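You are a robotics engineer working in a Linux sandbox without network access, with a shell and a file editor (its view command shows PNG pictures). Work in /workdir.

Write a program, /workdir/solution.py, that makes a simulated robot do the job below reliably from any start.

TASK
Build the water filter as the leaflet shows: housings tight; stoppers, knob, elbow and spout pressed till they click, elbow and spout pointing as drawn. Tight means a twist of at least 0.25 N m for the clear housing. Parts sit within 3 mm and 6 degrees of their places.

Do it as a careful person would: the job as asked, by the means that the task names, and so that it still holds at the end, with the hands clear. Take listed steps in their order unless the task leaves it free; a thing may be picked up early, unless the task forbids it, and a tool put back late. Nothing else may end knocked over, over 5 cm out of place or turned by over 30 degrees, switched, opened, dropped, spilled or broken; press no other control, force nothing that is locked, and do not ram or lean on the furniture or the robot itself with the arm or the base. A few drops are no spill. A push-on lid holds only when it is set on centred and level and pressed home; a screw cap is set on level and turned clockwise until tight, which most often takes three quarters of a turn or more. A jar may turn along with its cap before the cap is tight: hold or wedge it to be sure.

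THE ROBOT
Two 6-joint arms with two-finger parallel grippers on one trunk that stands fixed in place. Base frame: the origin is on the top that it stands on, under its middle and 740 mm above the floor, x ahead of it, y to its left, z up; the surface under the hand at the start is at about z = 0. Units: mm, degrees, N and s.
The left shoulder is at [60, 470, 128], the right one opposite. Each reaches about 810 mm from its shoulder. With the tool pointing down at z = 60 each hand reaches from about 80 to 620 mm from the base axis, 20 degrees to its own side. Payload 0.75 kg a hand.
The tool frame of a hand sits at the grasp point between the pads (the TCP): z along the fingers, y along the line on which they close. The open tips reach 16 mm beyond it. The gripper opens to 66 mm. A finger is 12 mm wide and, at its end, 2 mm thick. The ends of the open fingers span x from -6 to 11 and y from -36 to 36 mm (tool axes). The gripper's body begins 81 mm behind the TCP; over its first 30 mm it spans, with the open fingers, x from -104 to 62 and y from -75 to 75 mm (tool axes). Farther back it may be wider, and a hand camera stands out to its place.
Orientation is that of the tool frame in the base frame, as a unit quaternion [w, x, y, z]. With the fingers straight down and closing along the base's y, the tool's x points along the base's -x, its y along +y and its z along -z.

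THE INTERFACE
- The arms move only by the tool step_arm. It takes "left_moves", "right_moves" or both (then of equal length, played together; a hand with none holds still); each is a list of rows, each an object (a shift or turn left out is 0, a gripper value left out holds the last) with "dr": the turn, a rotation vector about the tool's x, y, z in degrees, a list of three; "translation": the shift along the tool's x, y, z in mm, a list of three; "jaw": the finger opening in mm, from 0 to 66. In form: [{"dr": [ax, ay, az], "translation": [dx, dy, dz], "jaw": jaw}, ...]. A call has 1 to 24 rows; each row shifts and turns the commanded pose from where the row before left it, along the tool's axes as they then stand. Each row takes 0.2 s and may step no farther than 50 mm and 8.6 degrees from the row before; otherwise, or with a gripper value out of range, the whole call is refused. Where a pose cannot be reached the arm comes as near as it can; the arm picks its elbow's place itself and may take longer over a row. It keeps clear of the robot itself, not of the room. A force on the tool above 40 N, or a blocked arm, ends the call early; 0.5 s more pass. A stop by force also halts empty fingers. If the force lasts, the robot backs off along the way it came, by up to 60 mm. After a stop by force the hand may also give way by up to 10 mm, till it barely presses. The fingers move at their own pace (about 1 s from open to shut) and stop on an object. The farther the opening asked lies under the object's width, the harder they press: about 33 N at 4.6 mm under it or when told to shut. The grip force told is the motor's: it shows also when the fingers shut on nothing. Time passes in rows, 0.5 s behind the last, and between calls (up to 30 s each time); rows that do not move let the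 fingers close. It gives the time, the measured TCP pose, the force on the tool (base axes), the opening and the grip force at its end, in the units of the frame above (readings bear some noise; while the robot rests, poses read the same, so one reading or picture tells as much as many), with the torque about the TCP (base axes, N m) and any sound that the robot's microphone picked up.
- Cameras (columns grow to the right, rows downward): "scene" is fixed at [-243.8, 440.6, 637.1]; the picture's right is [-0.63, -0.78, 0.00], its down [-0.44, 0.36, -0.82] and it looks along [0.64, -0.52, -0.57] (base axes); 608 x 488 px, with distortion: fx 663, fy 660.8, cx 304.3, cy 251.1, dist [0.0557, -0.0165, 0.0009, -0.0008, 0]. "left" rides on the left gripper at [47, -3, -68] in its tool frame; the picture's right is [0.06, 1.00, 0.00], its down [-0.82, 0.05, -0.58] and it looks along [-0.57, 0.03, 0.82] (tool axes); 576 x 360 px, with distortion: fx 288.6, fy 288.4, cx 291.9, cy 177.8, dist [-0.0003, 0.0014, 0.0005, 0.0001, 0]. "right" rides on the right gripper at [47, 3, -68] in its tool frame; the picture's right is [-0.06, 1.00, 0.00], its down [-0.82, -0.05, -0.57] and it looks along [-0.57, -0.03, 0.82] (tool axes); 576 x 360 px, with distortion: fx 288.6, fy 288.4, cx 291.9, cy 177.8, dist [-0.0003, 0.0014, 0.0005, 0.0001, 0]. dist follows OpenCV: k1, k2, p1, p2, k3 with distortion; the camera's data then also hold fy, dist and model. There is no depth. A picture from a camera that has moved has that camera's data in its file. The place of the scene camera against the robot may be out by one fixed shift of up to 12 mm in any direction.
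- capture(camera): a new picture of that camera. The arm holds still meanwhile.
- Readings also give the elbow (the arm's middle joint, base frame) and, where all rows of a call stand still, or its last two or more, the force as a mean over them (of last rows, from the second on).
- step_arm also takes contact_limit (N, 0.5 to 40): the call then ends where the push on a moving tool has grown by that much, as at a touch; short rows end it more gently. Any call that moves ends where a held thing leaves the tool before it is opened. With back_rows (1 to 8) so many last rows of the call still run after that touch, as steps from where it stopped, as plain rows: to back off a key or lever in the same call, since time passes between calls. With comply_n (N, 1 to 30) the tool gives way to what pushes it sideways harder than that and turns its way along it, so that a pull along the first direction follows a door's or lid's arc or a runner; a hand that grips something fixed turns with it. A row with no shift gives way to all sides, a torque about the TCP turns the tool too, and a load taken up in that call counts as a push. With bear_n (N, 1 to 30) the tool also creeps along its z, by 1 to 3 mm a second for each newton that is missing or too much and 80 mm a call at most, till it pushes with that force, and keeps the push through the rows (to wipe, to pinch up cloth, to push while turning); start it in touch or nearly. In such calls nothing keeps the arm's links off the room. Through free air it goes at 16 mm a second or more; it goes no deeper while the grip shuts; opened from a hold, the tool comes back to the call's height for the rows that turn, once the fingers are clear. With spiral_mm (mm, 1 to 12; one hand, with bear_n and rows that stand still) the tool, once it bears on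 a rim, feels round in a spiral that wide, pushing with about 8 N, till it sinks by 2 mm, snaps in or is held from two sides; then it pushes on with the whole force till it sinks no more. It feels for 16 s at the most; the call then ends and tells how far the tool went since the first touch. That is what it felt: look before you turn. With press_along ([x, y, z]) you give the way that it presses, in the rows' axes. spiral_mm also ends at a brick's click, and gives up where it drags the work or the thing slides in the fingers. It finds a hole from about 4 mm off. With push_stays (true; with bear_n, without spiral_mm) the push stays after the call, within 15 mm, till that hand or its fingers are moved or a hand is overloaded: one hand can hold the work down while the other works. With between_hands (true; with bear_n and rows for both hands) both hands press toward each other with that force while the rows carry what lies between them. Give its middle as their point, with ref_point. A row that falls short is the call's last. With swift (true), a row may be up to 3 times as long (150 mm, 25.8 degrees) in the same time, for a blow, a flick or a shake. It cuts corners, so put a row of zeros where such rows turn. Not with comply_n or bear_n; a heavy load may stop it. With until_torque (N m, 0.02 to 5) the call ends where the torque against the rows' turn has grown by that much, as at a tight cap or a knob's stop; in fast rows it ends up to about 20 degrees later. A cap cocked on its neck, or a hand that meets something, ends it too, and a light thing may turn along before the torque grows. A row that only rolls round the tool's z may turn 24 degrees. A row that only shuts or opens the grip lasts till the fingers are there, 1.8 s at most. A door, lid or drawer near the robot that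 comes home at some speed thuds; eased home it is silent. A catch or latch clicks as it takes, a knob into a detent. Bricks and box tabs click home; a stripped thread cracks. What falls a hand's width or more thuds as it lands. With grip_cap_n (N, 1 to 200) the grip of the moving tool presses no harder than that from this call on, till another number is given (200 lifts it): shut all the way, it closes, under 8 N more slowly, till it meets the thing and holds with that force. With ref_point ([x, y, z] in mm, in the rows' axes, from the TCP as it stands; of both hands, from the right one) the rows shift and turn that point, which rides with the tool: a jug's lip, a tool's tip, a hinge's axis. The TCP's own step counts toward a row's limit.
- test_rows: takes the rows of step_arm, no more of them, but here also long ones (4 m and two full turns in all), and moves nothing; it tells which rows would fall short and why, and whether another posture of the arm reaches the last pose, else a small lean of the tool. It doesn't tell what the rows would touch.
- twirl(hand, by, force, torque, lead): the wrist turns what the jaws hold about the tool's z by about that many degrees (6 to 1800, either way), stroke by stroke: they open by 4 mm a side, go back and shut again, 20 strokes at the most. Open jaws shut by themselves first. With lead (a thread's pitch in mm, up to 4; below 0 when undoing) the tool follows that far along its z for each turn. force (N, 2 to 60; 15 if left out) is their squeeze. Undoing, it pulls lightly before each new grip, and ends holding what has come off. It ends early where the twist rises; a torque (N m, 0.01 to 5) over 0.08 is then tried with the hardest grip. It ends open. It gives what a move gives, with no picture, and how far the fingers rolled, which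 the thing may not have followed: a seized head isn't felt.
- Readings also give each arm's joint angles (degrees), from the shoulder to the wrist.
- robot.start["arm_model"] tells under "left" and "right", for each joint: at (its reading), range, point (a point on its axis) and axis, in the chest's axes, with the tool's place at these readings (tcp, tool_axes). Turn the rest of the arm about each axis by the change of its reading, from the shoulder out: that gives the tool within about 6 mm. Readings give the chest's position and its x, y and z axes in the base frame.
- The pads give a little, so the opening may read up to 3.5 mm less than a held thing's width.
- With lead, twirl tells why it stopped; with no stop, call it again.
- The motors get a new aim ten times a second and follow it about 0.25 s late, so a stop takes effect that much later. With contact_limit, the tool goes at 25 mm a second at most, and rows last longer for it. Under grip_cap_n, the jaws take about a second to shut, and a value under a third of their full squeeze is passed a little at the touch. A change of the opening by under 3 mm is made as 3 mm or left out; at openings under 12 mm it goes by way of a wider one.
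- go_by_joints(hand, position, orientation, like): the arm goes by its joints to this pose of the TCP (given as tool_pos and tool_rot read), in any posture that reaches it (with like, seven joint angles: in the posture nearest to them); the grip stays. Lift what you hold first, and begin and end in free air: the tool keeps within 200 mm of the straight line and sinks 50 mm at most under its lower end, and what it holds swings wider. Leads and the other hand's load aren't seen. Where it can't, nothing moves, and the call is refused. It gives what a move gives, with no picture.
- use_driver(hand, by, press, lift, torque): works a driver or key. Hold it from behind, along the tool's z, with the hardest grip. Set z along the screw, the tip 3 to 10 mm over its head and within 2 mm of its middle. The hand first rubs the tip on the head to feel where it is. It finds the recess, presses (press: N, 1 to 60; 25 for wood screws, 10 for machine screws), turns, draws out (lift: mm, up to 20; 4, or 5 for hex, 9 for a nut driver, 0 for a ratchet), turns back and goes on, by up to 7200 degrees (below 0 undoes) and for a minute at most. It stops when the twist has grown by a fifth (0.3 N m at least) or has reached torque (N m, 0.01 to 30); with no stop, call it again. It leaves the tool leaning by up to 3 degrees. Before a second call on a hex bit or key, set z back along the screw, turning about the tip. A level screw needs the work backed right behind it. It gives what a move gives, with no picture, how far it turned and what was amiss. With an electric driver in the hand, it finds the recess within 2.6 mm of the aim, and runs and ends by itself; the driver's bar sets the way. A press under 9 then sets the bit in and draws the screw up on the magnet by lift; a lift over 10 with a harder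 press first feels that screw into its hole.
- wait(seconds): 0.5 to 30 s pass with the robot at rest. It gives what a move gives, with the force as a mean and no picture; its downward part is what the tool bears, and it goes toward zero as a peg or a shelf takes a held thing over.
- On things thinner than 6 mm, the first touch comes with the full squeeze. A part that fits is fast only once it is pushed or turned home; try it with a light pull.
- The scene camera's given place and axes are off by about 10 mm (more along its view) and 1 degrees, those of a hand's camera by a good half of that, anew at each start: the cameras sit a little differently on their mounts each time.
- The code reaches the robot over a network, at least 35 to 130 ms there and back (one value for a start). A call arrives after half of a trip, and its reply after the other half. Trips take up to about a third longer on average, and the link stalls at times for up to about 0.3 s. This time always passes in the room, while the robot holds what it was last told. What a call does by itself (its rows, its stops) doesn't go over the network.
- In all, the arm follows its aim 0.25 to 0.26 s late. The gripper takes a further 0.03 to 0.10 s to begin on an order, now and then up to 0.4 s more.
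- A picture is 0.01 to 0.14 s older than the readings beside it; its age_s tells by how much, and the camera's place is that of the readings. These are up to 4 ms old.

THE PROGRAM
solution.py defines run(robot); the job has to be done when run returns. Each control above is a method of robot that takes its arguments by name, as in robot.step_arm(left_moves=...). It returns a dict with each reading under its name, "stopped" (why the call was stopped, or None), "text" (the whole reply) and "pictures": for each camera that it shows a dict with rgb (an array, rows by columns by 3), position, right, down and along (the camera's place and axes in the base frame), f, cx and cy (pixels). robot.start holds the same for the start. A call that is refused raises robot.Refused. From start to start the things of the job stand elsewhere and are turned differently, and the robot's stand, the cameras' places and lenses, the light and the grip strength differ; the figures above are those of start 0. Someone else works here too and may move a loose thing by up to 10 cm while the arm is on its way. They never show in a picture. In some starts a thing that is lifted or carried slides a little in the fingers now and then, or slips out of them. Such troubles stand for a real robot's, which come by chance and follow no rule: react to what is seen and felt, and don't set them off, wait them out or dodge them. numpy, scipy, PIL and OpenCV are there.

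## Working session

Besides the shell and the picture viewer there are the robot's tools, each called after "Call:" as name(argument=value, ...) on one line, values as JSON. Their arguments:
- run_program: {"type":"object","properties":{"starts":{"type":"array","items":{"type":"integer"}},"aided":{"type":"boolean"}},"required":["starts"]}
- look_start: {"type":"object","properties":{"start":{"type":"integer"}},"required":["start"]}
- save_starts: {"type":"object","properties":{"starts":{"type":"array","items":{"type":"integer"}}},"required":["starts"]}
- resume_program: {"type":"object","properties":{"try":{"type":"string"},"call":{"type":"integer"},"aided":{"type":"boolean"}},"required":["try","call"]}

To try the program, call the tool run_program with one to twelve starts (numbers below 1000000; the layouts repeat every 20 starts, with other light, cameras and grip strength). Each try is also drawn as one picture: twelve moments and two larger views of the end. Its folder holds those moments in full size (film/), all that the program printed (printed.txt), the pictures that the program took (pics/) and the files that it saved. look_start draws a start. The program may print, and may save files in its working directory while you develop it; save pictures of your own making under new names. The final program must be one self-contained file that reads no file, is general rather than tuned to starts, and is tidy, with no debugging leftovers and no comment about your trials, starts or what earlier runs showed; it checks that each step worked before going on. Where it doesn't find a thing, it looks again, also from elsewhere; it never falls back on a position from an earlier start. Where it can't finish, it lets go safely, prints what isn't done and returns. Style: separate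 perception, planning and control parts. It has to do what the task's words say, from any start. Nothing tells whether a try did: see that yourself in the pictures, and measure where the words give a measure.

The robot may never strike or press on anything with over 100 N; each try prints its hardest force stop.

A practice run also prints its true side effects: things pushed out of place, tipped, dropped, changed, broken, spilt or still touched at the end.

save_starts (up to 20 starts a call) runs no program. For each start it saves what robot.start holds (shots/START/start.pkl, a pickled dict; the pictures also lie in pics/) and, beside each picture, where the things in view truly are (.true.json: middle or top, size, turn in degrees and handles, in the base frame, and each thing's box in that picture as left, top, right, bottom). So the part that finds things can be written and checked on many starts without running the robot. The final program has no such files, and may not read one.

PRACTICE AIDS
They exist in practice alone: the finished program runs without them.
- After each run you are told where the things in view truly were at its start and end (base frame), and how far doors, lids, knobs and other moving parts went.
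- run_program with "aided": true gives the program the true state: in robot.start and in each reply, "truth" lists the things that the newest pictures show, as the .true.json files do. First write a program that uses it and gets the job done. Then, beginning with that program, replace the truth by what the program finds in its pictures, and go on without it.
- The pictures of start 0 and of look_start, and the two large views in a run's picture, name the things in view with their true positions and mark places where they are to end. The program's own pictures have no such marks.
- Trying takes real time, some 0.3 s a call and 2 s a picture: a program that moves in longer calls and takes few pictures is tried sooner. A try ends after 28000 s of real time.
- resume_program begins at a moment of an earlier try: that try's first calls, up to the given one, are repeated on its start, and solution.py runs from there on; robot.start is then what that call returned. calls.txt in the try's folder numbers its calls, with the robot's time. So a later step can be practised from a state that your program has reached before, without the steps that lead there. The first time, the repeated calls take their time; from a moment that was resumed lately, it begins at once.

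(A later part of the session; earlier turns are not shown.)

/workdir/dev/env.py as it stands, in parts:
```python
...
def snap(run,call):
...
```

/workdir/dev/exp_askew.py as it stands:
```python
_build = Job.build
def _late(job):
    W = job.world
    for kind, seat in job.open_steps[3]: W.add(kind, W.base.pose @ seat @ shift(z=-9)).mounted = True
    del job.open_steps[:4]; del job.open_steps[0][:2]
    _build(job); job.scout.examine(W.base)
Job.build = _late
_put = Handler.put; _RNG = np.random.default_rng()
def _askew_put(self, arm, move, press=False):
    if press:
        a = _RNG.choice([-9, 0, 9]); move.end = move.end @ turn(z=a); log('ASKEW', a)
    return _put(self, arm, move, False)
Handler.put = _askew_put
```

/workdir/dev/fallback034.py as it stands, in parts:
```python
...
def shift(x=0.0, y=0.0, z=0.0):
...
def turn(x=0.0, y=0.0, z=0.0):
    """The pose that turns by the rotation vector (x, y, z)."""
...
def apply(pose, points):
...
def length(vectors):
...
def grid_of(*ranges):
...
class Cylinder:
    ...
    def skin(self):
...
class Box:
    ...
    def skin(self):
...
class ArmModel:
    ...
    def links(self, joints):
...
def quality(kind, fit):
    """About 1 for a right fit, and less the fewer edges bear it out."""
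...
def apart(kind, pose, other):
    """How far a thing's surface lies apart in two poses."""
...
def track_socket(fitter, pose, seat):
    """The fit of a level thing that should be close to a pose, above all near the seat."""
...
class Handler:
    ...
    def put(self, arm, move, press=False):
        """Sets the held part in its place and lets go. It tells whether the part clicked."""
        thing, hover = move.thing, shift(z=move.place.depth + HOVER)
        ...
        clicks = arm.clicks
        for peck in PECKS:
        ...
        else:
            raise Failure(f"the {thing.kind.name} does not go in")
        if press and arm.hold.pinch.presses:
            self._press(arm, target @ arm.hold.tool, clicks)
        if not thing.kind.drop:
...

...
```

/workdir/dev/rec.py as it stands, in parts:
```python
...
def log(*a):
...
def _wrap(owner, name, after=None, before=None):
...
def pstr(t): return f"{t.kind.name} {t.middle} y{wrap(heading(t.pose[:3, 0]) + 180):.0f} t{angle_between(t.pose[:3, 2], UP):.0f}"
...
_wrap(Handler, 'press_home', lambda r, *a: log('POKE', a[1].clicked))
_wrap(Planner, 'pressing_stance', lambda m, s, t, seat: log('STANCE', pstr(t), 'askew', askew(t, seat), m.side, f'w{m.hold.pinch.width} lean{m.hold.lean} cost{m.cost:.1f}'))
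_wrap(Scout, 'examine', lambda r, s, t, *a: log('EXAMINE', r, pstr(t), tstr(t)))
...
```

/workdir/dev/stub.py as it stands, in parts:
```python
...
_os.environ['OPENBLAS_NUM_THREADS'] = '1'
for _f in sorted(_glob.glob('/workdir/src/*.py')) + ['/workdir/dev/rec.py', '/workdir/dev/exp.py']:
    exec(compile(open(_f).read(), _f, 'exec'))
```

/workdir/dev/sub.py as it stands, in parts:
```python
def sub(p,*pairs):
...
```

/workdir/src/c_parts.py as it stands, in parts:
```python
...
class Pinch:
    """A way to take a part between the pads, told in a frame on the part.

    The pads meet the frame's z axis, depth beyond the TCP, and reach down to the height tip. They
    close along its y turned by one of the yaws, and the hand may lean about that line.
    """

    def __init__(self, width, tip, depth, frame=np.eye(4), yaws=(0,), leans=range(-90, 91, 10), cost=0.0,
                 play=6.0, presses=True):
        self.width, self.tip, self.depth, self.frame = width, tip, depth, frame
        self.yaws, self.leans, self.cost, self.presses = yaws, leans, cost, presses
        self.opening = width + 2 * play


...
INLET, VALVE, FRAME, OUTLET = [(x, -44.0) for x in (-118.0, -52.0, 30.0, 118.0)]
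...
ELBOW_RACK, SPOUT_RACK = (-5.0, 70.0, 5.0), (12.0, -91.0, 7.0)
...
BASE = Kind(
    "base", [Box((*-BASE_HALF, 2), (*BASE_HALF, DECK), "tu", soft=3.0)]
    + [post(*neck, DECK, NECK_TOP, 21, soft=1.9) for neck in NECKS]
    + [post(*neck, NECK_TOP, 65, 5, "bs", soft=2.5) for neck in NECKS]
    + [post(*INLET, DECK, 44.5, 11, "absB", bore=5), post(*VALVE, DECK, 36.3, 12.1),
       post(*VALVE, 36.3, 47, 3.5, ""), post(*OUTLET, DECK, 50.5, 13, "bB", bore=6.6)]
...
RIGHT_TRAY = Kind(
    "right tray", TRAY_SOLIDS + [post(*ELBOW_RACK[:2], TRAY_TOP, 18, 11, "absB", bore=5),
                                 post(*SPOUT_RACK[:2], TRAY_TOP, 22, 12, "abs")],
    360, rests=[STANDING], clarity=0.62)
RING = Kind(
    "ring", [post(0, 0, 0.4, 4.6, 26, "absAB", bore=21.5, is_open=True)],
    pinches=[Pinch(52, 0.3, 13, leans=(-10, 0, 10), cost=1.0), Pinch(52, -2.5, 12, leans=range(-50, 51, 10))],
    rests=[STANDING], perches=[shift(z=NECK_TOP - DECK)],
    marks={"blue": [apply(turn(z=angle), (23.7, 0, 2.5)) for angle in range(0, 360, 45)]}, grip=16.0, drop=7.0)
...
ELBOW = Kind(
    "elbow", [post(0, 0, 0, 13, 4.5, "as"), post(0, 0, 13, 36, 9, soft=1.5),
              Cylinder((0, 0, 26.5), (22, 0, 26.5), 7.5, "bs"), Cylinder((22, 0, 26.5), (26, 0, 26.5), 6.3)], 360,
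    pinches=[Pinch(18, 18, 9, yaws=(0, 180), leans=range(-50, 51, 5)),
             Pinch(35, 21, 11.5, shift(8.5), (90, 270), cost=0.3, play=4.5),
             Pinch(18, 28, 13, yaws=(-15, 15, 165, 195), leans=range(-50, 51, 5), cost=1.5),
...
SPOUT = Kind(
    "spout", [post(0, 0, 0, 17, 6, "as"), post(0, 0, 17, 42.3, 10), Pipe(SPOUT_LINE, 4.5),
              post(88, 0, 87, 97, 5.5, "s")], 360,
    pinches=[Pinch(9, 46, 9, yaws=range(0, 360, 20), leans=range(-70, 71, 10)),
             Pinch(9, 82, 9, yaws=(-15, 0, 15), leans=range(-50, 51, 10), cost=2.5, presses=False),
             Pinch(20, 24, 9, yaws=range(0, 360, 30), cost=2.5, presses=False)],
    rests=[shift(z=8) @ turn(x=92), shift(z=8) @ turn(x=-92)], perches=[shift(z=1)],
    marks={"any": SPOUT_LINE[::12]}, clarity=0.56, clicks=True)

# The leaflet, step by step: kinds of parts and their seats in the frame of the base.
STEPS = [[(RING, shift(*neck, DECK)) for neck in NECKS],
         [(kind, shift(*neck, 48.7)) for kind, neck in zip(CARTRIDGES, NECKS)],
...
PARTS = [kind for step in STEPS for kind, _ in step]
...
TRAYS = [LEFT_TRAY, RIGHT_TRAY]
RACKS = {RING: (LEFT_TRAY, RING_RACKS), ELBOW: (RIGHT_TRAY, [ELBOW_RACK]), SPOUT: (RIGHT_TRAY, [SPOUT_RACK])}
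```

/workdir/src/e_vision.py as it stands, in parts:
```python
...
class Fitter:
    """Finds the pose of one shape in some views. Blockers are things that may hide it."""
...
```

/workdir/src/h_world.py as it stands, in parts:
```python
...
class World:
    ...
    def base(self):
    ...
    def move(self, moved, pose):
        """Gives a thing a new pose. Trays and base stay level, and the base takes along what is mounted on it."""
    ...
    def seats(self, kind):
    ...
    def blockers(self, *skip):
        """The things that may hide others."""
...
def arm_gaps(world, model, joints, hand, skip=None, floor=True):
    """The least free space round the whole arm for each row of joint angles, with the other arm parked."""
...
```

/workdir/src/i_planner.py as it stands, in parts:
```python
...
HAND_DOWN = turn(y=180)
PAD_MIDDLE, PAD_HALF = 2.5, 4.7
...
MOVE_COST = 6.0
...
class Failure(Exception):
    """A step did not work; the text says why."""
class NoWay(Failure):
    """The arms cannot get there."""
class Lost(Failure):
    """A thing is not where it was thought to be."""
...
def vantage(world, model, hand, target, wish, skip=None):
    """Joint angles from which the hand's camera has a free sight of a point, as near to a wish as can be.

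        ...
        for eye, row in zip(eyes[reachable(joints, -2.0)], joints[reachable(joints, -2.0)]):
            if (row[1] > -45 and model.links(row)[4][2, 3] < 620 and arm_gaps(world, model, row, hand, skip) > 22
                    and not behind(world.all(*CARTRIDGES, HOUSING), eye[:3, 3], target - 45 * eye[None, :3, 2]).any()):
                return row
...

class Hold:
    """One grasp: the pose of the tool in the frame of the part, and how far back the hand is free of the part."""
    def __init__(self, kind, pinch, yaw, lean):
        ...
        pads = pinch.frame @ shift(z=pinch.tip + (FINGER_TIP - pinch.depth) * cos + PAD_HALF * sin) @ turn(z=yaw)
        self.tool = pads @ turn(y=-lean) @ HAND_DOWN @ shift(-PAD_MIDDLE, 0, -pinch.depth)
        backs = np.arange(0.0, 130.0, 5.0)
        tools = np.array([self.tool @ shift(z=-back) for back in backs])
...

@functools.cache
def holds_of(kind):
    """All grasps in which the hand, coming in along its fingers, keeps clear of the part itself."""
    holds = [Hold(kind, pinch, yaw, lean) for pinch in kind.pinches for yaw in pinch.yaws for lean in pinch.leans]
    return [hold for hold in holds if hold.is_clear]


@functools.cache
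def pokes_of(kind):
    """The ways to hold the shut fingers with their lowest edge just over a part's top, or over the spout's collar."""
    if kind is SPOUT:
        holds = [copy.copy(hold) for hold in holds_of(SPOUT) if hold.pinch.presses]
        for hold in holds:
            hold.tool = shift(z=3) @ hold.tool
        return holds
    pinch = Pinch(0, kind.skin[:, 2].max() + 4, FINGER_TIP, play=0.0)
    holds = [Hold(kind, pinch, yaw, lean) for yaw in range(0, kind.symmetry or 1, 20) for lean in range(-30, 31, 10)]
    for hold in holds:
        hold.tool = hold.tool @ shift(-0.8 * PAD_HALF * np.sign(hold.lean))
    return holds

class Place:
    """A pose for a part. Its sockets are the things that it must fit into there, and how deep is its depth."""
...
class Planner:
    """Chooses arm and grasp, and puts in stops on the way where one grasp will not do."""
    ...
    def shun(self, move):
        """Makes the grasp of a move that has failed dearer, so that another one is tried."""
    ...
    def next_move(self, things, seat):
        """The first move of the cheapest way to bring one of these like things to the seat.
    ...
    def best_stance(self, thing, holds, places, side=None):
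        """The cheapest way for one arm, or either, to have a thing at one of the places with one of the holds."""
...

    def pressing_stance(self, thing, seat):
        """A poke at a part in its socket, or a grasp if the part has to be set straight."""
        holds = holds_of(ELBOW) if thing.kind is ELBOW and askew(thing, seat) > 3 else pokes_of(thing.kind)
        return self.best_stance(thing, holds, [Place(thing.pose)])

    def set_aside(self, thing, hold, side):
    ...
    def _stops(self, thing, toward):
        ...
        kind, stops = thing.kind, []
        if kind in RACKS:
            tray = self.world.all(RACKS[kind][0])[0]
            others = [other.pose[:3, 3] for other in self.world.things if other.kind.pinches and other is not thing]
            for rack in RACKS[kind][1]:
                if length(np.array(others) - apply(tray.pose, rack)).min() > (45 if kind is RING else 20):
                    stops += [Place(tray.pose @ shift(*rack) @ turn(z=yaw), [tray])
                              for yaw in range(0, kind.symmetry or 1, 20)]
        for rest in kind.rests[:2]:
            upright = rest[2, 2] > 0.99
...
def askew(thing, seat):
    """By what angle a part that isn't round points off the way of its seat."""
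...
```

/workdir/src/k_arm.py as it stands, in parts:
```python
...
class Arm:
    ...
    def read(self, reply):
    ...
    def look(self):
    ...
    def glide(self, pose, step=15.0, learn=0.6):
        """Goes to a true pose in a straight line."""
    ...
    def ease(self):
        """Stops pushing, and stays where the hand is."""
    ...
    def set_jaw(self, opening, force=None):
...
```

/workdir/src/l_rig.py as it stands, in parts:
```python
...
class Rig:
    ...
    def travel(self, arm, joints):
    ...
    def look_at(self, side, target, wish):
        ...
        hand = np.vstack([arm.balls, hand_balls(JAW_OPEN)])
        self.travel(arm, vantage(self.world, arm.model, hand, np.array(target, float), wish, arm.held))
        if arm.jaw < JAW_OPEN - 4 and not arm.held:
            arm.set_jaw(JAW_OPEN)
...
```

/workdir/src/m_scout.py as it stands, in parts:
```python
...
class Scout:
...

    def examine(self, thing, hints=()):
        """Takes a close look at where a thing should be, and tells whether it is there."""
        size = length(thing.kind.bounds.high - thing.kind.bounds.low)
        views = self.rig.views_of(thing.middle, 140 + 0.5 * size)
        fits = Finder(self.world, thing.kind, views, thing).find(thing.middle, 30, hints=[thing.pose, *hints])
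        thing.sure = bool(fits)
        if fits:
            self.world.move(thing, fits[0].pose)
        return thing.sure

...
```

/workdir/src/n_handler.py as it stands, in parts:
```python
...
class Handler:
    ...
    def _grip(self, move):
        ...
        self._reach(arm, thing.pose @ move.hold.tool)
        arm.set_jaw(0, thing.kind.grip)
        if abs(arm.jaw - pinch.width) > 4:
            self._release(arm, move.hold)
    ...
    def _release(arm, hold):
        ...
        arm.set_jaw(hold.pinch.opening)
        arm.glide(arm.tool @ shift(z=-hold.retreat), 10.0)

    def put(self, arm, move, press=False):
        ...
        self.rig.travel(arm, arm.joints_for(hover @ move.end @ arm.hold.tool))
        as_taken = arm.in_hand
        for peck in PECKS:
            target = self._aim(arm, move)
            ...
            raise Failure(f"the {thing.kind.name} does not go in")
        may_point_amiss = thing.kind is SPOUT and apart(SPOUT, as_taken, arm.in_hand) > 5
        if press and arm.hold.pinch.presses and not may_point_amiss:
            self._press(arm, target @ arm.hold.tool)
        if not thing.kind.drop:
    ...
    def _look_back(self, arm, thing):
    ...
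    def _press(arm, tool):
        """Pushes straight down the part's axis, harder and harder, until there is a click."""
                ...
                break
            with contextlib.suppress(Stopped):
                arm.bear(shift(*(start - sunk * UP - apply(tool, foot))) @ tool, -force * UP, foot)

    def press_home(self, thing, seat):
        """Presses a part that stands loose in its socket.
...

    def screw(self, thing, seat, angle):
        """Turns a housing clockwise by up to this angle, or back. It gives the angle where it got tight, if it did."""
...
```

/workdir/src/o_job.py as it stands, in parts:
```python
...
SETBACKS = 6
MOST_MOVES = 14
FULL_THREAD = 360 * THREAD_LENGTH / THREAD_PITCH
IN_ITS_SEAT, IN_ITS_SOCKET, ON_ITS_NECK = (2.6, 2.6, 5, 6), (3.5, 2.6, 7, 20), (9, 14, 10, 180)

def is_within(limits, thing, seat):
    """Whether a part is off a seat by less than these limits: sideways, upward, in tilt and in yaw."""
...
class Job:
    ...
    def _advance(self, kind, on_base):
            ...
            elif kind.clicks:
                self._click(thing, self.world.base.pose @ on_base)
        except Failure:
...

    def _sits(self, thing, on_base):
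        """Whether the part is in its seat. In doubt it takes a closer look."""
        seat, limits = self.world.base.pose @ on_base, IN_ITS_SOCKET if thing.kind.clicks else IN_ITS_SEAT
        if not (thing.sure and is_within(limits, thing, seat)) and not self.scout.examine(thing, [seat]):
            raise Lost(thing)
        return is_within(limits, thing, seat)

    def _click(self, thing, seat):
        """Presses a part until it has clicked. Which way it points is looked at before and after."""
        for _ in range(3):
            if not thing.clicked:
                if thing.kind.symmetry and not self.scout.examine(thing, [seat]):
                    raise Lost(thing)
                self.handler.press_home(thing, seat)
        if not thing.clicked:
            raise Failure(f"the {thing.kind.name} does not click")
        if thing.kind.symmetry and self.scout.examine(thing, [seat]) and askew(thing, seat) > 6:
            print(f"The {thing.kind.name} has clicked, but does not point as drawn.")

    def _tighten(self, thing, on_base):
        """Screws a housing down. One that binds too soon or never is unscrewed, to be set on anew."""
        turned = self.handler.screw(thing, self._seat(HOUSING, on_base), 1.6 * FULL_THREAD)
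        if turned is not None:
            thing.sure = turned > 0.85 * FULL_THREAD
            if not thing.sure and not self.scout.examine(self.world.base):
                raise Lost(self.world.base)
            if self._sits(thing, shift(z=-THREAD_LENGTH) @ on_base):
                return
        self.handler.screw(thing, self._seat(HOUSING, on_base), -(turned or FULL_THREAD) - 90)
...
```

```bash
cd /workdir && cp -r src /tmp/src_bak8 && cat > /tmp/e.py <<'E'
exec(open('/workdir/dev/sub.py').read())
sub('src/c_parts.py',
'''    close along its y turned by one of the yaws, and the hand may lean about that line.
    """
''','''    close along its y turned by one of the yaws, and the hand may lean about that line. Where they
    don't grip, they close only to the width.
    """
''',
'''                 play=6.0, presses=True):
        self.width, self.tip, self.depth, self.frame = width, tip, depth, frame
        self.yaws, self.leans, self.cost, self.presses = yaws, leans, cost, presses
''','''                 play=6.0, grips=True, presses=True):
        self.width, self.tip, self.depth, self.frame = width, tip, depth, frame
        self.yaws, self.leans, self.cost, self.grips, self.presses = yaws, leans, cost, grips, presses
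''',
'''leans=range(-70, 71, 10)),
''','''leans=range(-70, 71, 10), presses=False),
''',
'''clarity=0.56, clicks=True)
''','''clarity=0.56, clicks=True)
ARCH_PINCHES = [Pinch(9, -8, 8, shift(44, 0, 104) @ turn(y=30) @ shift(z=44) @ turn(x=side), (0, 180),
                      range(-70, 71, 10), cost=abs(side) / 30, play=10.0, presses=False) for side in range(-40, 41, 20)]
''',
'''SPOUT: (RIGHT_TRAY, [SPOUT_RACK])}
''','''SPOUT: (RIGHT_TRAY, [SPOUT_RACK])}
SPARE_RACKS = {ELBOW: (BASE, [(*OUTLET, 37.0)])}
''')
s=open('src/i_planner.py').read()
a=s.index('@functools.cache\ndef holds_of'); b=s.index('class Place:')
s=s[:a]+'''@functools.cache
def holds_of(kind, *pinches):
    """All grasps in which the hand, coming in along its fingers, keeps clear of the part itself."""
    holds = [Hold(kind, pinch, yaw, lean)
             for pinch in pinches or kind.pinches for yaw in pinch.yaws for lean in pinch.leans]
    return [hold for hold in holds if hold.is_clear]


@functools.cache
def pokes_of(kind):
    """The ways to press with the fingertips: shut on a part's top, or astride the spout's tube on its collar."""
    yaws = range(0, kind.symmetry or 1, 20)
    if kind is SPOUT:
        return holds_of(kind, Pinch(12, 46, FINGER_TIP, yaws=yaws, leans=range(-60, 61, 10), play=4.5, grips=False))
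    top = kind.skin[:, 2].max()
    return holds_of(kind, Pinch(0, top + 4, FINGER_TIP, yaws=yaws, leans=range(-30, 31, 10), play=0.0, grips=False))


'''+s[b:]
open('src/i_planner.py','w').write(s)
sub('src/i_planner.py',
'''        self.tool = pads @ turn(y=-lean) @ HAND_DOWN @ shift(-PAD_MIDDLE, 0, -pinch.depth)
''','''        lowest_edge = 0.0 if pinch.grips else 0.8 * PAD_HALF * np.sign(lean)
        self.tool = pads @ turn(y=-lean) @ HAND_DOWN @ shift(-PAD_MIDDLE - lowest_edge, 0, -pinch.depth)
''',
'''    def pressing_stance(self, thing, seat):
        """A poke at a part in its socket, or a grasp if the part has to be set straight."""
        holds = holds_of(ELBOW) if thing.kind is ELBOW and askew(thing, seat) > 3 else pokes_of(thing.kind)
        return self.best_stance(thing, holds, [Place(thing.pose)])
''','''    def pressing_stance(self, thing):
        return self.best_stance(thing, pokes_of(thing.kind), [Place(thing.pose)])

    def steering_stance(self, thing):
        """A grasp that sets which way a part points. The spout's round stem would roll, so it is taken by its arch."""
        holds = holds_of(SPOUT, *ARCH_PINCHES) if thing.kind is SPOUT else holds_of(thing.kind)
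        return self.best_stance(thing, holds, [Place(thing.pose)])
''',
'''        if kind in RACKS:
            tray = self.world.all(RACKS[kind][0])[0]
            others = [other.pose[:3, 3] for other in self.world.things if other.kind.pinches and other is not thing]
            for rack in RACKS[kind][1]:
                if length(np.array(others) - apply(tray.pose, rack)).min() > (45 if kind is RING else 20):
                    stops += [Place(tray.pose @ shift(*rack) @ turn(z=yaw), [tray])
                              for yaw in range(0, kind.symmetry or 1, 20)]
''','''        others = np.array([other.pose[:3, 3] for other in self.world.all(*PARTS) if other is not thing])
        for racks, cost in ((RACKS, 0.0), (SPARE_RACKS, 1.5 * MOVE_COST)):
            for rack in racks[kind][1] if kind in racks else []:
                owner = self.world.all(racks[kind][0])[0]
                if length(others - apply(owner.pose, rack)).min() > (45 if kind is RING else 20):
                    stops += [Place(owner.pose @ shift(*rack) @ turn(z=yaw), [owner], cost)
                              for yaw in range(0, kind.symmetry or 1, 20)]
''',
'''            if (row[1] > -45 and model.links(row)[4][2, 3] < 620 and arm_gaps(world, model, row, hand, skip) > 22
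''','''            if (row[1] > -45 and row[2] > 32 and model.links(row)[4][2, 3] < 620
                    and arm_gaps(world, model, row, hand, skip) > 22
''')
s=open('src/n_handler.py').read()
a=s.index('    def press_home('); b=s.index('    def screw(')
s=s[:a]+'''    def press_home(self, thing):
        """Presses a part that stands loose in its socket."""
        with self._hand_at(self.planner.pressing_stance(thing)) as arm:
            self._press(arm, arm.tool)
            arm.ease()

    def steer(self, thing, seat):
        """Turns a part that stands loose in its socket, so that it points the way of its seat."""
        with self._hand_at(self.planner.steering_stance(thing)) as arm:
            if not thing.clicked:
                thing.pose = shift(*(thing.pose - seat)[:3, 3]) @ seat
                arm.glide(thing.pose @ arm.hold.tool, 3.0, learn=0.0)

    @contextlib.contextmanager
    def _hand_at(self, move):
        """Has the fingers at a part that stays where it is. A second go at it is made another way."""
        self.planner.shun(move)
        arm = self._grip(move)
        arm.held = None
        try:
            yield arm
        finally:
            self._release(arm, arm.hold)
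        self._look_back(arm, move.thing)

'''+s[b:]
open('src/n_handler.py','w').write(s)
sub('src/n_handler.py',
'''        arm.set_jaw(0, thing.kind.grip)
''','''        arm.set_jaw(0 if pinch.grips else pinch.width, thing.kind.grip)
''',
'''        as_taken = arm.in_hand
''','',
'''        may_point_amiss = thing.kind is SPOUT and apart(SPOUT, as_taken, arm.in_hand) > 5
        if press and arm.hold.pinch.presses and not may_point_amiss:
''','''        if press and arm.hold.pinch.presses:
''',
'''        arm.glide(arm.tool @ shift(z=-hold.retreat), 10.0)
''','''        for lean in grid_of((0, -4, 4), (0, -4, 4), [0]):
            with contextlib.suppress(NoWay):
                return arm.glide(arm.tool @ shift(z=-hold.retreat) @ turn(*lean), 10.0)
        raise NoWay(f"the {arm.side} hand cannot draw back")
''')
sub('src/l_rig.py','''        self.travel(arm, vantage(self.world, arm.model, hand, np.array(target, float), wish, arm.held))
''','''        with contextlib.suppress(Stopped):
            self.travel(arm, vantage(self.world, arm.model, hand, np.array(target, float), wish, arm.held))
''')
sub('src/m_scout.py','''    def examine(self, thing, hints=()):
        """Takes a close look at where a thing should be, and tells whether it is there."""
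''','''    def examine(self, thing, seats=()):
        """Takes a close look at where a thing should be, and tells whether it is there.

        For a thing that should be in a seat, the base is measured in the same pictures.
        """
''','''hints=[thing.pose, *hints])
        thing.sure = bool(fits)
        if fits:
            self.world.move(thing, fits[0].pose)
''','''hints=[thing.pose, *seats])
        thing.sure = bool(fits)
        if fits:
            self.world.move(thing, fits[0].pose)
        for seat in seats:
            fit = track_socket(Fitter(views, BASE.solids, self.world.blockers(self.world.base)), self.world.base.pose, seat)
            if quality(BASE, fit) > FOUND:
                self.world.move(self.world.base, fit.pose)
''')
s=open('src/o_job.py').read()
a=s.index('    def _sits('); b=s.index('    def _tighten(')
s=s[:a]+'''    def _sits(self, thing, on_base):
        """Whether the part is in its seat. In doubt it takes a closer look."""
        limits = IN_ITS_SOCKET if thing.kind.clicks else IN_ITS_SEAT
        if thing.sure and is_within(limits, thing, self.world.base.pose @ on_base):
            return True
        return is_within(limits, thing, self._inspect(thing, on_base))

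    def _inspect(self, thing, on_base):
        """Looks at a part in its seat from three sides, and gives the seat's pose."""
        if not self.scout.examine(thing, [self.world.base.pose @ on_base]):
            raise Lost(thing)
        return self.world.base.pose @ on_base

    def _click(self, thing, on_base):
        """Presses a part until it has clicked. It can't be turned after that, so it is made to point right first."""
        for tolerance in POINTING_TOLERANCES:
            if thing.clicked:
                break
            if thing.kind.symmetry and askew(thing, self._inspect(thing, on_base)) > tolerance:
                self.handler.steer(thing, self.world.base.pose @ on_base)
            else:
                self.handler.press_home(thing)
        if not thing.clicked:
            raise Failure(f"the {thing.kind.name} does not click")
        if thing.kind.symmetry and askew(thing, self._inspect(thing, on_base)) > 6:
            print(f"The {thing.kind.name} has clicked, but does not point as drawn.")

'''+s[b:]
open('src/o_job.py','w').write(s)
sub('src/o_job.py','self._click(thing, self.world.base.pose @ on_base)','self._click(thing, on_base)',
'(3.5, 2.6, 7, 20)','(6, 2.6, 7, 20)','MOST_MOVES = 14\n','MOST_MOVES = 14\nPOINTING_TOLERANCES = (3.0, 3.0, 3.5, 4.0)\n')
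sub('dev/rec.py',"""_wrap(Planner, 'pressing_stance', lambda m, s, t, seat: log('STANCE', pstr(t), 'askew', askew(t, seat), m.side, f'w{m.hold.pinch.width} lean{m.hold.lean} cost{m.cost:.1f}'))""",
"""for _n in ('pressing_stance', 'steering_stance'): _wrap(Planner, _n, lambda m, s, t, _n=_n: log('STANCE', _n[:5], pstr(t), 'askew', min(askew(t, q) for q in s.world.seats(t.kind)), m.side, f'w{m.hold.pinch.width} lean{m.hold.lean} cost{m.cost:.1f}'))""")
E
python3 /tmp/e.py && sed -n 95,290p src/e_vision.py
```

```text
        grid = pixels[:, None] + offsets[None, :, None] * normals[:, None]
        x, y = sample(self.slope_x, grid), sample(self.slope_y, grid)
        across = length(x * normals[:, None, :1] + y * normals[:, None, 1:])
        along = length(y * normals[:, None, :1] - x * normals[:, None, 1:])
        peaks = ((across >= np.roll(across, 1, 1)) & (across > np.roll(across, -1, 1)) & (across > 1.8 * along)
                 & (sample(self.inside if whole else self.free, grid) > 0.99))
        merit = (peaks * np.sqrt(across) * np.exp(-0.5 * (offsets / reach) ** 2))[:, 1:-1]
        rows, best = np.arange(len(pixels)), merit.argmax(1) + 1
        before, peak, after = (across[rows, best + k] for k in (-1, 0, 1))
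        weights = np.clip((peak - 3) / 14, 0, 1) * (merit.max(1) > 0)
        fine = 0.25 * (before - after) / np.minimum(before - 2 * peak + after, -1e-6)
        return np.where(weights > 0, offsets[best] + fine, 0.0), weights


def balancing_gains(colours):
    """Gains for red, green and blue that make the picture's brighter half grey and of a standard brightness."""
    light = colours.mean(1)
    cast = np.median((colours / (light[:, None] + 1e-6))[light >= np.median(light)], axis=0)
    return 180.0 / max(np.percentile(light, 92), 90.0) / np.clip(cast, 0.8, 1.25)


def finger_points(points, jaw, side):
    return (np.array(points, float) + (0, jaw / 2, 0)) * (1, side, 1)


def sample(image, pixels):
    """The image's values at an array of pixels; zero outside it."""
    grid = pixels.astype(np.float32)
    values = cv2.remap(image, grid if grid.ndim == 3 else grid[None], None, cv2.INTER_LINEAR, borderValue=0)
    return values if grid.ndim == 3 else values[0]


class Contour:
    """The edges that a shape at some pose should show in one view, and how they move with the pose."""

    def __init__(self, view, points, tangents, in_camera):
        self.view = view
        self.pixels = view.project(apply(in_camera, points))
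        ahead = unit(view.project(apply(in_camera, points + 0.05 * tangents)) - self.pixels)
        self.normals = np.column_stack([-ahead[:, 1], ahead[:, 0]])
        moves = [np.broadcast_to(axis, points.shape) for axis in np.eye(3)]
        moves += [np.radians(np.cross(axis, points)) for axis in np.eye(3)]
        moved = view.project(apply(in_camera, points + 0.01 * np.array(moves)))
        self.motion = np.moveaxis(moved - self.pixels, 0, -1) / 0.01
        self.slope = np.einsum("ni,nik->nk", self.normals, self.motion)

    def match(self, moves, blur, whole):
        """The summed agreement with the picture's edges after each of many small moves."""
        pixels = self.pixels + (moves @ self.motion.reshape(-1, 6).T).reshape(len(moves), -1, 2)
        x, y = self.normals.T
        values = sample(self.view.edge_field(blur, whole), pixels)
        return values.reshape(len(moves), -1) @ np.column_stack([x * x - y * y, 2 * x * y]).ravel()


class Fit:
    """A fitted pose, the share of its edges that the pictures bear out, and the evidence for it."""

    def __init__(self, pose, score=0.0, count=0, information=None, pull=None):
        self.pose, self.score, self.count = pose, score, count
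        self.information, self.pull = information, pull


class Fitter:
    """Finds the pose of one shape in some views. Blockers are things that may hide it."""

    def __init__(self, views, solids, blockers=(), in_hand=False):
        self.views, self.solids, self.blockers, self.in_hand = views, solids, blockers, in_hand

    def contours(self, pose, pixel_step):
        found = []
        for view in self.views:
            in_camera = inverse(view.pose) @ pose
            eye = inverse(in_camera)[:3, 3]
            distance = max(60.0, min(solid.distance(eye) for solid in self.solids))
            points, tangents = outline_of(self.solids, eye, distance * pixel_step / view.focal[0])
            seen = self._visible(view, apply(pose, points)) if len(points) else []
            if np.sum(seen) >= 6:
                found.append(Contour(view, points[seen], tangents[seen], in_camera))
        return found

    def _visible(self, view, points):
        local = apply(inverse(view.pose), points)
        pixels = view.project(local)
        seen = sample(view.past_fingers if self.in_hand else view.free, pixels) > 0.99
        if self.in_hand:
            between = np.abs(apply(inverse(view.tool), points)[:, 1]) < view.jaw / 2 - 0.5
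            seen |= between & (sample(view.inside, pixels) > 0.99)
        seen &= local[:, 2] > 15
        seen[seen] = ~behind(self.blockers, view.pose[:3, 3], points[seen])
        return seen

    def colour_share(self, colour, points):
        """The share of these points that show this colour, where they are in sight."""
        shown = [value for view in self.views
                 for value in sample(view.colours[colour], view.pixels(points))[self._visible(view, points)]]
        return (sum(shown) + 0.1) / (len(shown) + 0.1)

    def fit(self, guess, covariance, tries=3):
        """The best fit near a guess; the covariance is that of the guess, in its own frame."""
        starts = [(np.zeros(6), 3.0)] + self._starts(guess, covariance, tries)
        fits = [self.refine(guess @ from_vector(move), guess, covariance, reach) for move, reach in starts]

        def merit(fit):
            move = to_vector(inverse(guess) @ fit.pose)
            return fit.score * fit.count / (fit.count + 10) - 0.004 * move @ np.linalg.solve(covariance, move)

        return max(fits, key=merit)

    def fit_nearest(self, guess, covariances):
        """The fit under the first covariance, unless a later and wider one bears out clearly more edges."""
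        best = self.fit(guess, covariances[0], 1)
        for covariance in covariances[1:]:
            if best.score < 0.8:
                fit = self.fit(guess, covariance)
                if fit.score > best.score + 0.1 and fit.score * fit.count > best.score * best.count + 12:
                    best = fit
        return best

    def _starts(self, guess, covariance, tries):
        """Promising moves away from the guess, by a random search that narrows down."""
        contours = self.contours(guess, 7.0) if tries else []
        if not contours:
            return []
        motion = np.vstack([contour.motion.reshape(-1, 6) for contour in contours])
        metric = 2 * motion.T @ motion / len(motion)
        doubt = np.sqrt(np.trace(metric @ covariance))
        random, root = np.random.default_rng(0), np.linalg.cholesky(covariance)
        moves = random.normal(size=(int(np.clip(100 * doubt, 300, 5000)), 6)) @ root.T
        moves[0] = 0
        blurs = [4.0, 4.0, 2.0, 2.0] if doubt > 12 else [2.0, 2.0, 1.2]
        for level, blur in enumerate(blurs):
            if level:
                nudges = random.normal(size=(len(moves), 120, 6)) @ root.T * 0.45 ** level
                nudges[:, 0] = 0
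                moves = (moves[:, None] + nudges).reshape(-1, 6)
            merit = sum(contour.match(moves, blur, self.in_hand) for contour in contours)
            moves = distinct_best(moves, merit, metric, 1.5 * blur, 3 * tries)
        return [(move, min(3 + 0.2 * doubt, 10)) for move in moves[:tries]]

    def refine(self, pose, guess, covariance, reach=3.0):
        """Draws the contour onto the nearest edges, by robust least squares."""
        stiffness = np.linalg.inv(covariance)
        for reach in np.geomspace(reach, 1.8, 5 if reach > 4.5 else 3):
            contours = self.contours(pose, 3.0)
            if not contours:
                return Fit(guess)
            edges = [c.view.find_edges(c.pixels, c.normals, round(2 * reach) / 2, self.in_hand) for c in contours]
            offsets, strengths = (np.concatenate(column) for column in zip(*edges))
            slope = np.vstack([contour.slope for contour in contours])
            home, move = to_vector(inverse(pose) @ guess), np.zeros(6)
            for _ in range(4):
                weights = strengths / (1 + ((offsets - slope @ move) / (0.3 * reach)) ** 2) ** 1.5
                information, pull = slope.T @ (weights[:, None] * slope), slope.T @ (weights * offsets)
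                move = np.linalg.solve(information + stiffness, pull + stiffness @ home)
            pose = pose @ from_vector(move)
        borne_out = np.minimum(strengths * 5, 1) * np.exp(-0.5 * ((offsets - slope @ move) / 0.9) ** 2)
        return Fit(pose, float(borne_out.mean()), len(offsets), information, pull - information @ move)


def behind(things, eye, points):
    """Which of the points are hidden from the eye by one of these things."""
    hidden = np.zeros(len(points), bool)
    for thing in things:
        back = inverse(thing.pose)
        local_eye, local = apply(back, eye), apply(back, points)
        near = thing.kind.bounds.blocks(local_eye, local, 0.0)
        if near.any():
            hidden[near] |= hidden_by(thing.kind.solids, local_eye, local[near], 0.3)
    return hidden


def distinct_best(moves, merit, metric, gap, count):
    """The best few moves that lie at least gap pixels from one another."""
    moves, chosen = moves[np.argsort(-merit)], []
    while len(moves) and len(chosen) < count:
        chosen.append(moves[0])
        apart = moves - moves[0]
        moves = moves[((apart @ metric) * apart).sum(1) > gap ** 2]
    return np.array(chosen)


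def spread_about(frame, pose, spreads):
    """The covariance, in the pose's frame, of independent spreads along and about another frame's axes."""
    carry = carry_motion(inverse(pose) @ frame)
    return carry @ np.diag(np.square(spreads)) @ carry.T


class FingerFitter(Fitter):
    """Finds the fingers, and with them the tool frame, in one view."""

    def __init__(self, view):
        edges = [finger_points(edge, view.jaw, side) for edge in FINGER_EDGES for side in (-1, 1)]
        super().__init__([view], [Lines(edges)], in_hand=True)

    def _visible(self, view, points):
        return sample(view.inside, view.pixels(points)) > 0.99
```

```bash
cd /workdir && cat > dev/t4.py <<'E'
exec(open('/workdir/dev/env.py').read())
print(len(pokes_of(SPOUT)),len(pokes_of(ELBOW)),len(pokes_of(KNOB)),len(pokes_of(STOPPER)),len(holds_of(SPOUT,*ARCH_PINCHES)))
W,M,steps,arms=snap('038_start70',733)
P=Planner(W,M); t=W.all(ELBOW)[0]
seat=Place(W.seats(ELBOW)[0],[W.base])
def ms(m): return f'{m.side[0]} w{m.hold.pinch.width} l{m.hold.lean} c{m.cost:.1f}'
for k in range(6):
    m=P.next_move([t],seat); print(m.thing.kind.name,ms(m),m.end[:3,3]); m.thing.pose=m.end
    if m.place is seat: break
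R=np.random.default_rng(1); sp=W.all(SPOUT)[0]; sp.pose=W.seats(SPOUT)[0]@turn(y=3); sp.mounted=t.mounted=True
poses=[]
for s in range(20):
    b=[u for f in glob.glob(f'shots/{s}/pics/*.true.json') for u in (lambda j: j if isinstance(j,list) else j['things'])(json.load(open(f))) if 'filter base' in u['name']][0]
    poses.append((b['centre'][0],b['centre'][1],b['yaw']))
for s,(x,y,a) in enumerate(poses):
    W.move(W.base,shift(x,y)@turn(z=a)); out=[]
    for f,th in ((P.pressing_stance,sp),(P.steering_stance,sp),(P.pressing_stance,t),(P.steering_stance,t),(P.pressing_stance,W.all(KNOB)[0])):
        try: out.append(ms(f(th)))
        except NoWay: out.append('NOWAY')
    print(s,x,y,a,out)
E
time python3 dev/t4.py
```

```text
104 126 7 7 150
elbow r w36 l20 c42.0 [228.  120.9   9. ]
elbow l w35 l-40 c32.9 [263.45  51.06  37.  ]
elbow l w18 l35 c12.7 [468.77 -65.3   32.5 ]
0 365.0 -134.0 110.0 ['l w12 l20 c0.3', 'r w9 l20 c0.2', 'r w0 l-10 c0.1', 'r w35 l-10 c0.6', 'r w0 l-10 c0.2']
1 269.0 -112.0 153.0 ['l w12 l20 c0.2', 'r w9 l30 c0.1', 'r w0 l-10 c0.2', 'r w35 l-10 c0.7', 'r w0 l-10 c0.2']
2 378.0 -105.0 3.0 ['r w12 l-20 c0.3', 'r w9 l30 c0.1', 'r w0 l10 c0.1', 'r w35 l-10 c0.7', 'r w0 l-10 c0.2']
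3 353.0 -4.0 169.0 ['l w12 l20 c0.2', 'l w9 l-40 c0.1', 'l w0 l-20 c0.4', 'l w35 l-30 c1.3', 'l w0 l-10 c0.3']
4 279.0 -127.0 -116.0 ['r w12 l20 c0.3', 'r w9 l30 c0.0', 'l w0 l-10 c0.1', 'l w35 l-10 c0.6', 'r w0 l-10 c0.2']
5 309.0 -67.0 5.0 ['r w12 l-20 c0.3', 'r w9 l30 c0.1', 'r w0 l10 c0.1', 'r w35 l-10 c0.7', 'r w0 l-10 c0.2']
6 282.0 -28.0 7.0 ['r w12 l-20 c0.3', 'r w9 l30 c0.1', 'r w0 l10 c0.1', 'r w35 l-10 c0.6', 'r w0 l-10 c0.3']
7 285.0 -87.0 -147.0 ['r w12 l20 c0.3', 'r w9 l30 c0.1', 'l w0 l10 c0.1', 'l w18 l-20 c0.8', 'l w0 l-10 c0.2']
8 320.0 -92.0 96.0 ['l w12 l20 c0.3', 'r w9 l20 c0.2', 'r w0 l-10 c0.1', 'r w35 l-10 c0.6', 'r w0 l-10 c0.2']
9 326.0 -167.0 -157.0 ['r w12 l-20 c0.3', 'r w9 l30 c0.0', 'r w0 l-10 c0.2', 'r w35 l-10 c0.9', 'r w0 l-10 c0.2']
10 345.0 -45.0 150.0 ['l w12 l20 c0.2', 'l w9 l-40 c0.2', 'r w0 l10 c0.8', 'l w18 l35 c2.8', 'l w0 l-30 c1.1']
11 293.0 7.0 26.0 ['r w12 l40 c1.1', 'r w9 l20 c0.2', 'r w0 l10 c0.1', 'r w35 l-10 c0.6', 'r w0 l-10 c0.2']
12 294.0 -50.0 171.0 ['l w12 l20 c0.2', 'l w9 l-40 c0.1', 'l w0 l20 c0.3', 'l w35 l-20 c1.1', 'l w0 l-10 c0.3']
13 355.0 -145.0 173.0 ['r w12 l20 c0.2', 'r w9 l-30 c0.1', 'r w0 l0 c0.4', 'r w18 l-5 c2.6', 'r w0 l-10 c0.3']
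14 344.0 -196.0 90.0 ['l w12 l-30 c0.7', 'r w9 l30 c0.1', 'r w0 l-10 c0.1', 'r w35 l-10 c0.6', 'r w0 l-10 c0.2']
15 288.0 -87.0 -176.0 ['l w12 l20 c0.3', 'r w9 l-30 c0.1', 'l w0 l20 c0.3', 'l w35 l-20 c0.9', 'l w0 l-10 c0.3']
16 322.0 -82.0 156.0 ['l w12 l20 c0.2', 'r w9 l-40 c0.2', 'r w0 l0 c0.3', 'r w18 l-15 c1.8', 'r w0 l-10 c0.7']
17 272.0 -12.0 0.0 ['r w12 l-20 c0.3', 'r w9 l30 c0.1', 'r w0 l10 c0.1', 'r w35 l-10 c0.8', 'r w0 l10 c0.3']
18 368.0 -138.0 -78.0 ['r w12 l20 c0.2', 'r w9 l-30 c0.0', 'r w0 l10 c0.1', 'r w35 l-10 c0.7', 'r w0 l-10 c0.2']
19 297.0 -82.0 -165.0 ['r w12 l-20 c0.3', 'r w9 l-30 c0.1', 'l w0 l20 c0.3', 'l w35 l-10 c0.8', 'l w0 l-10 c0.3']
real	0m47.098s
user	0m46.452s
sys	0m0.608s
```

```bash
cd /workdir && cp dev/exp_askew.py dev/exp.py
```

```text
(no output)
```

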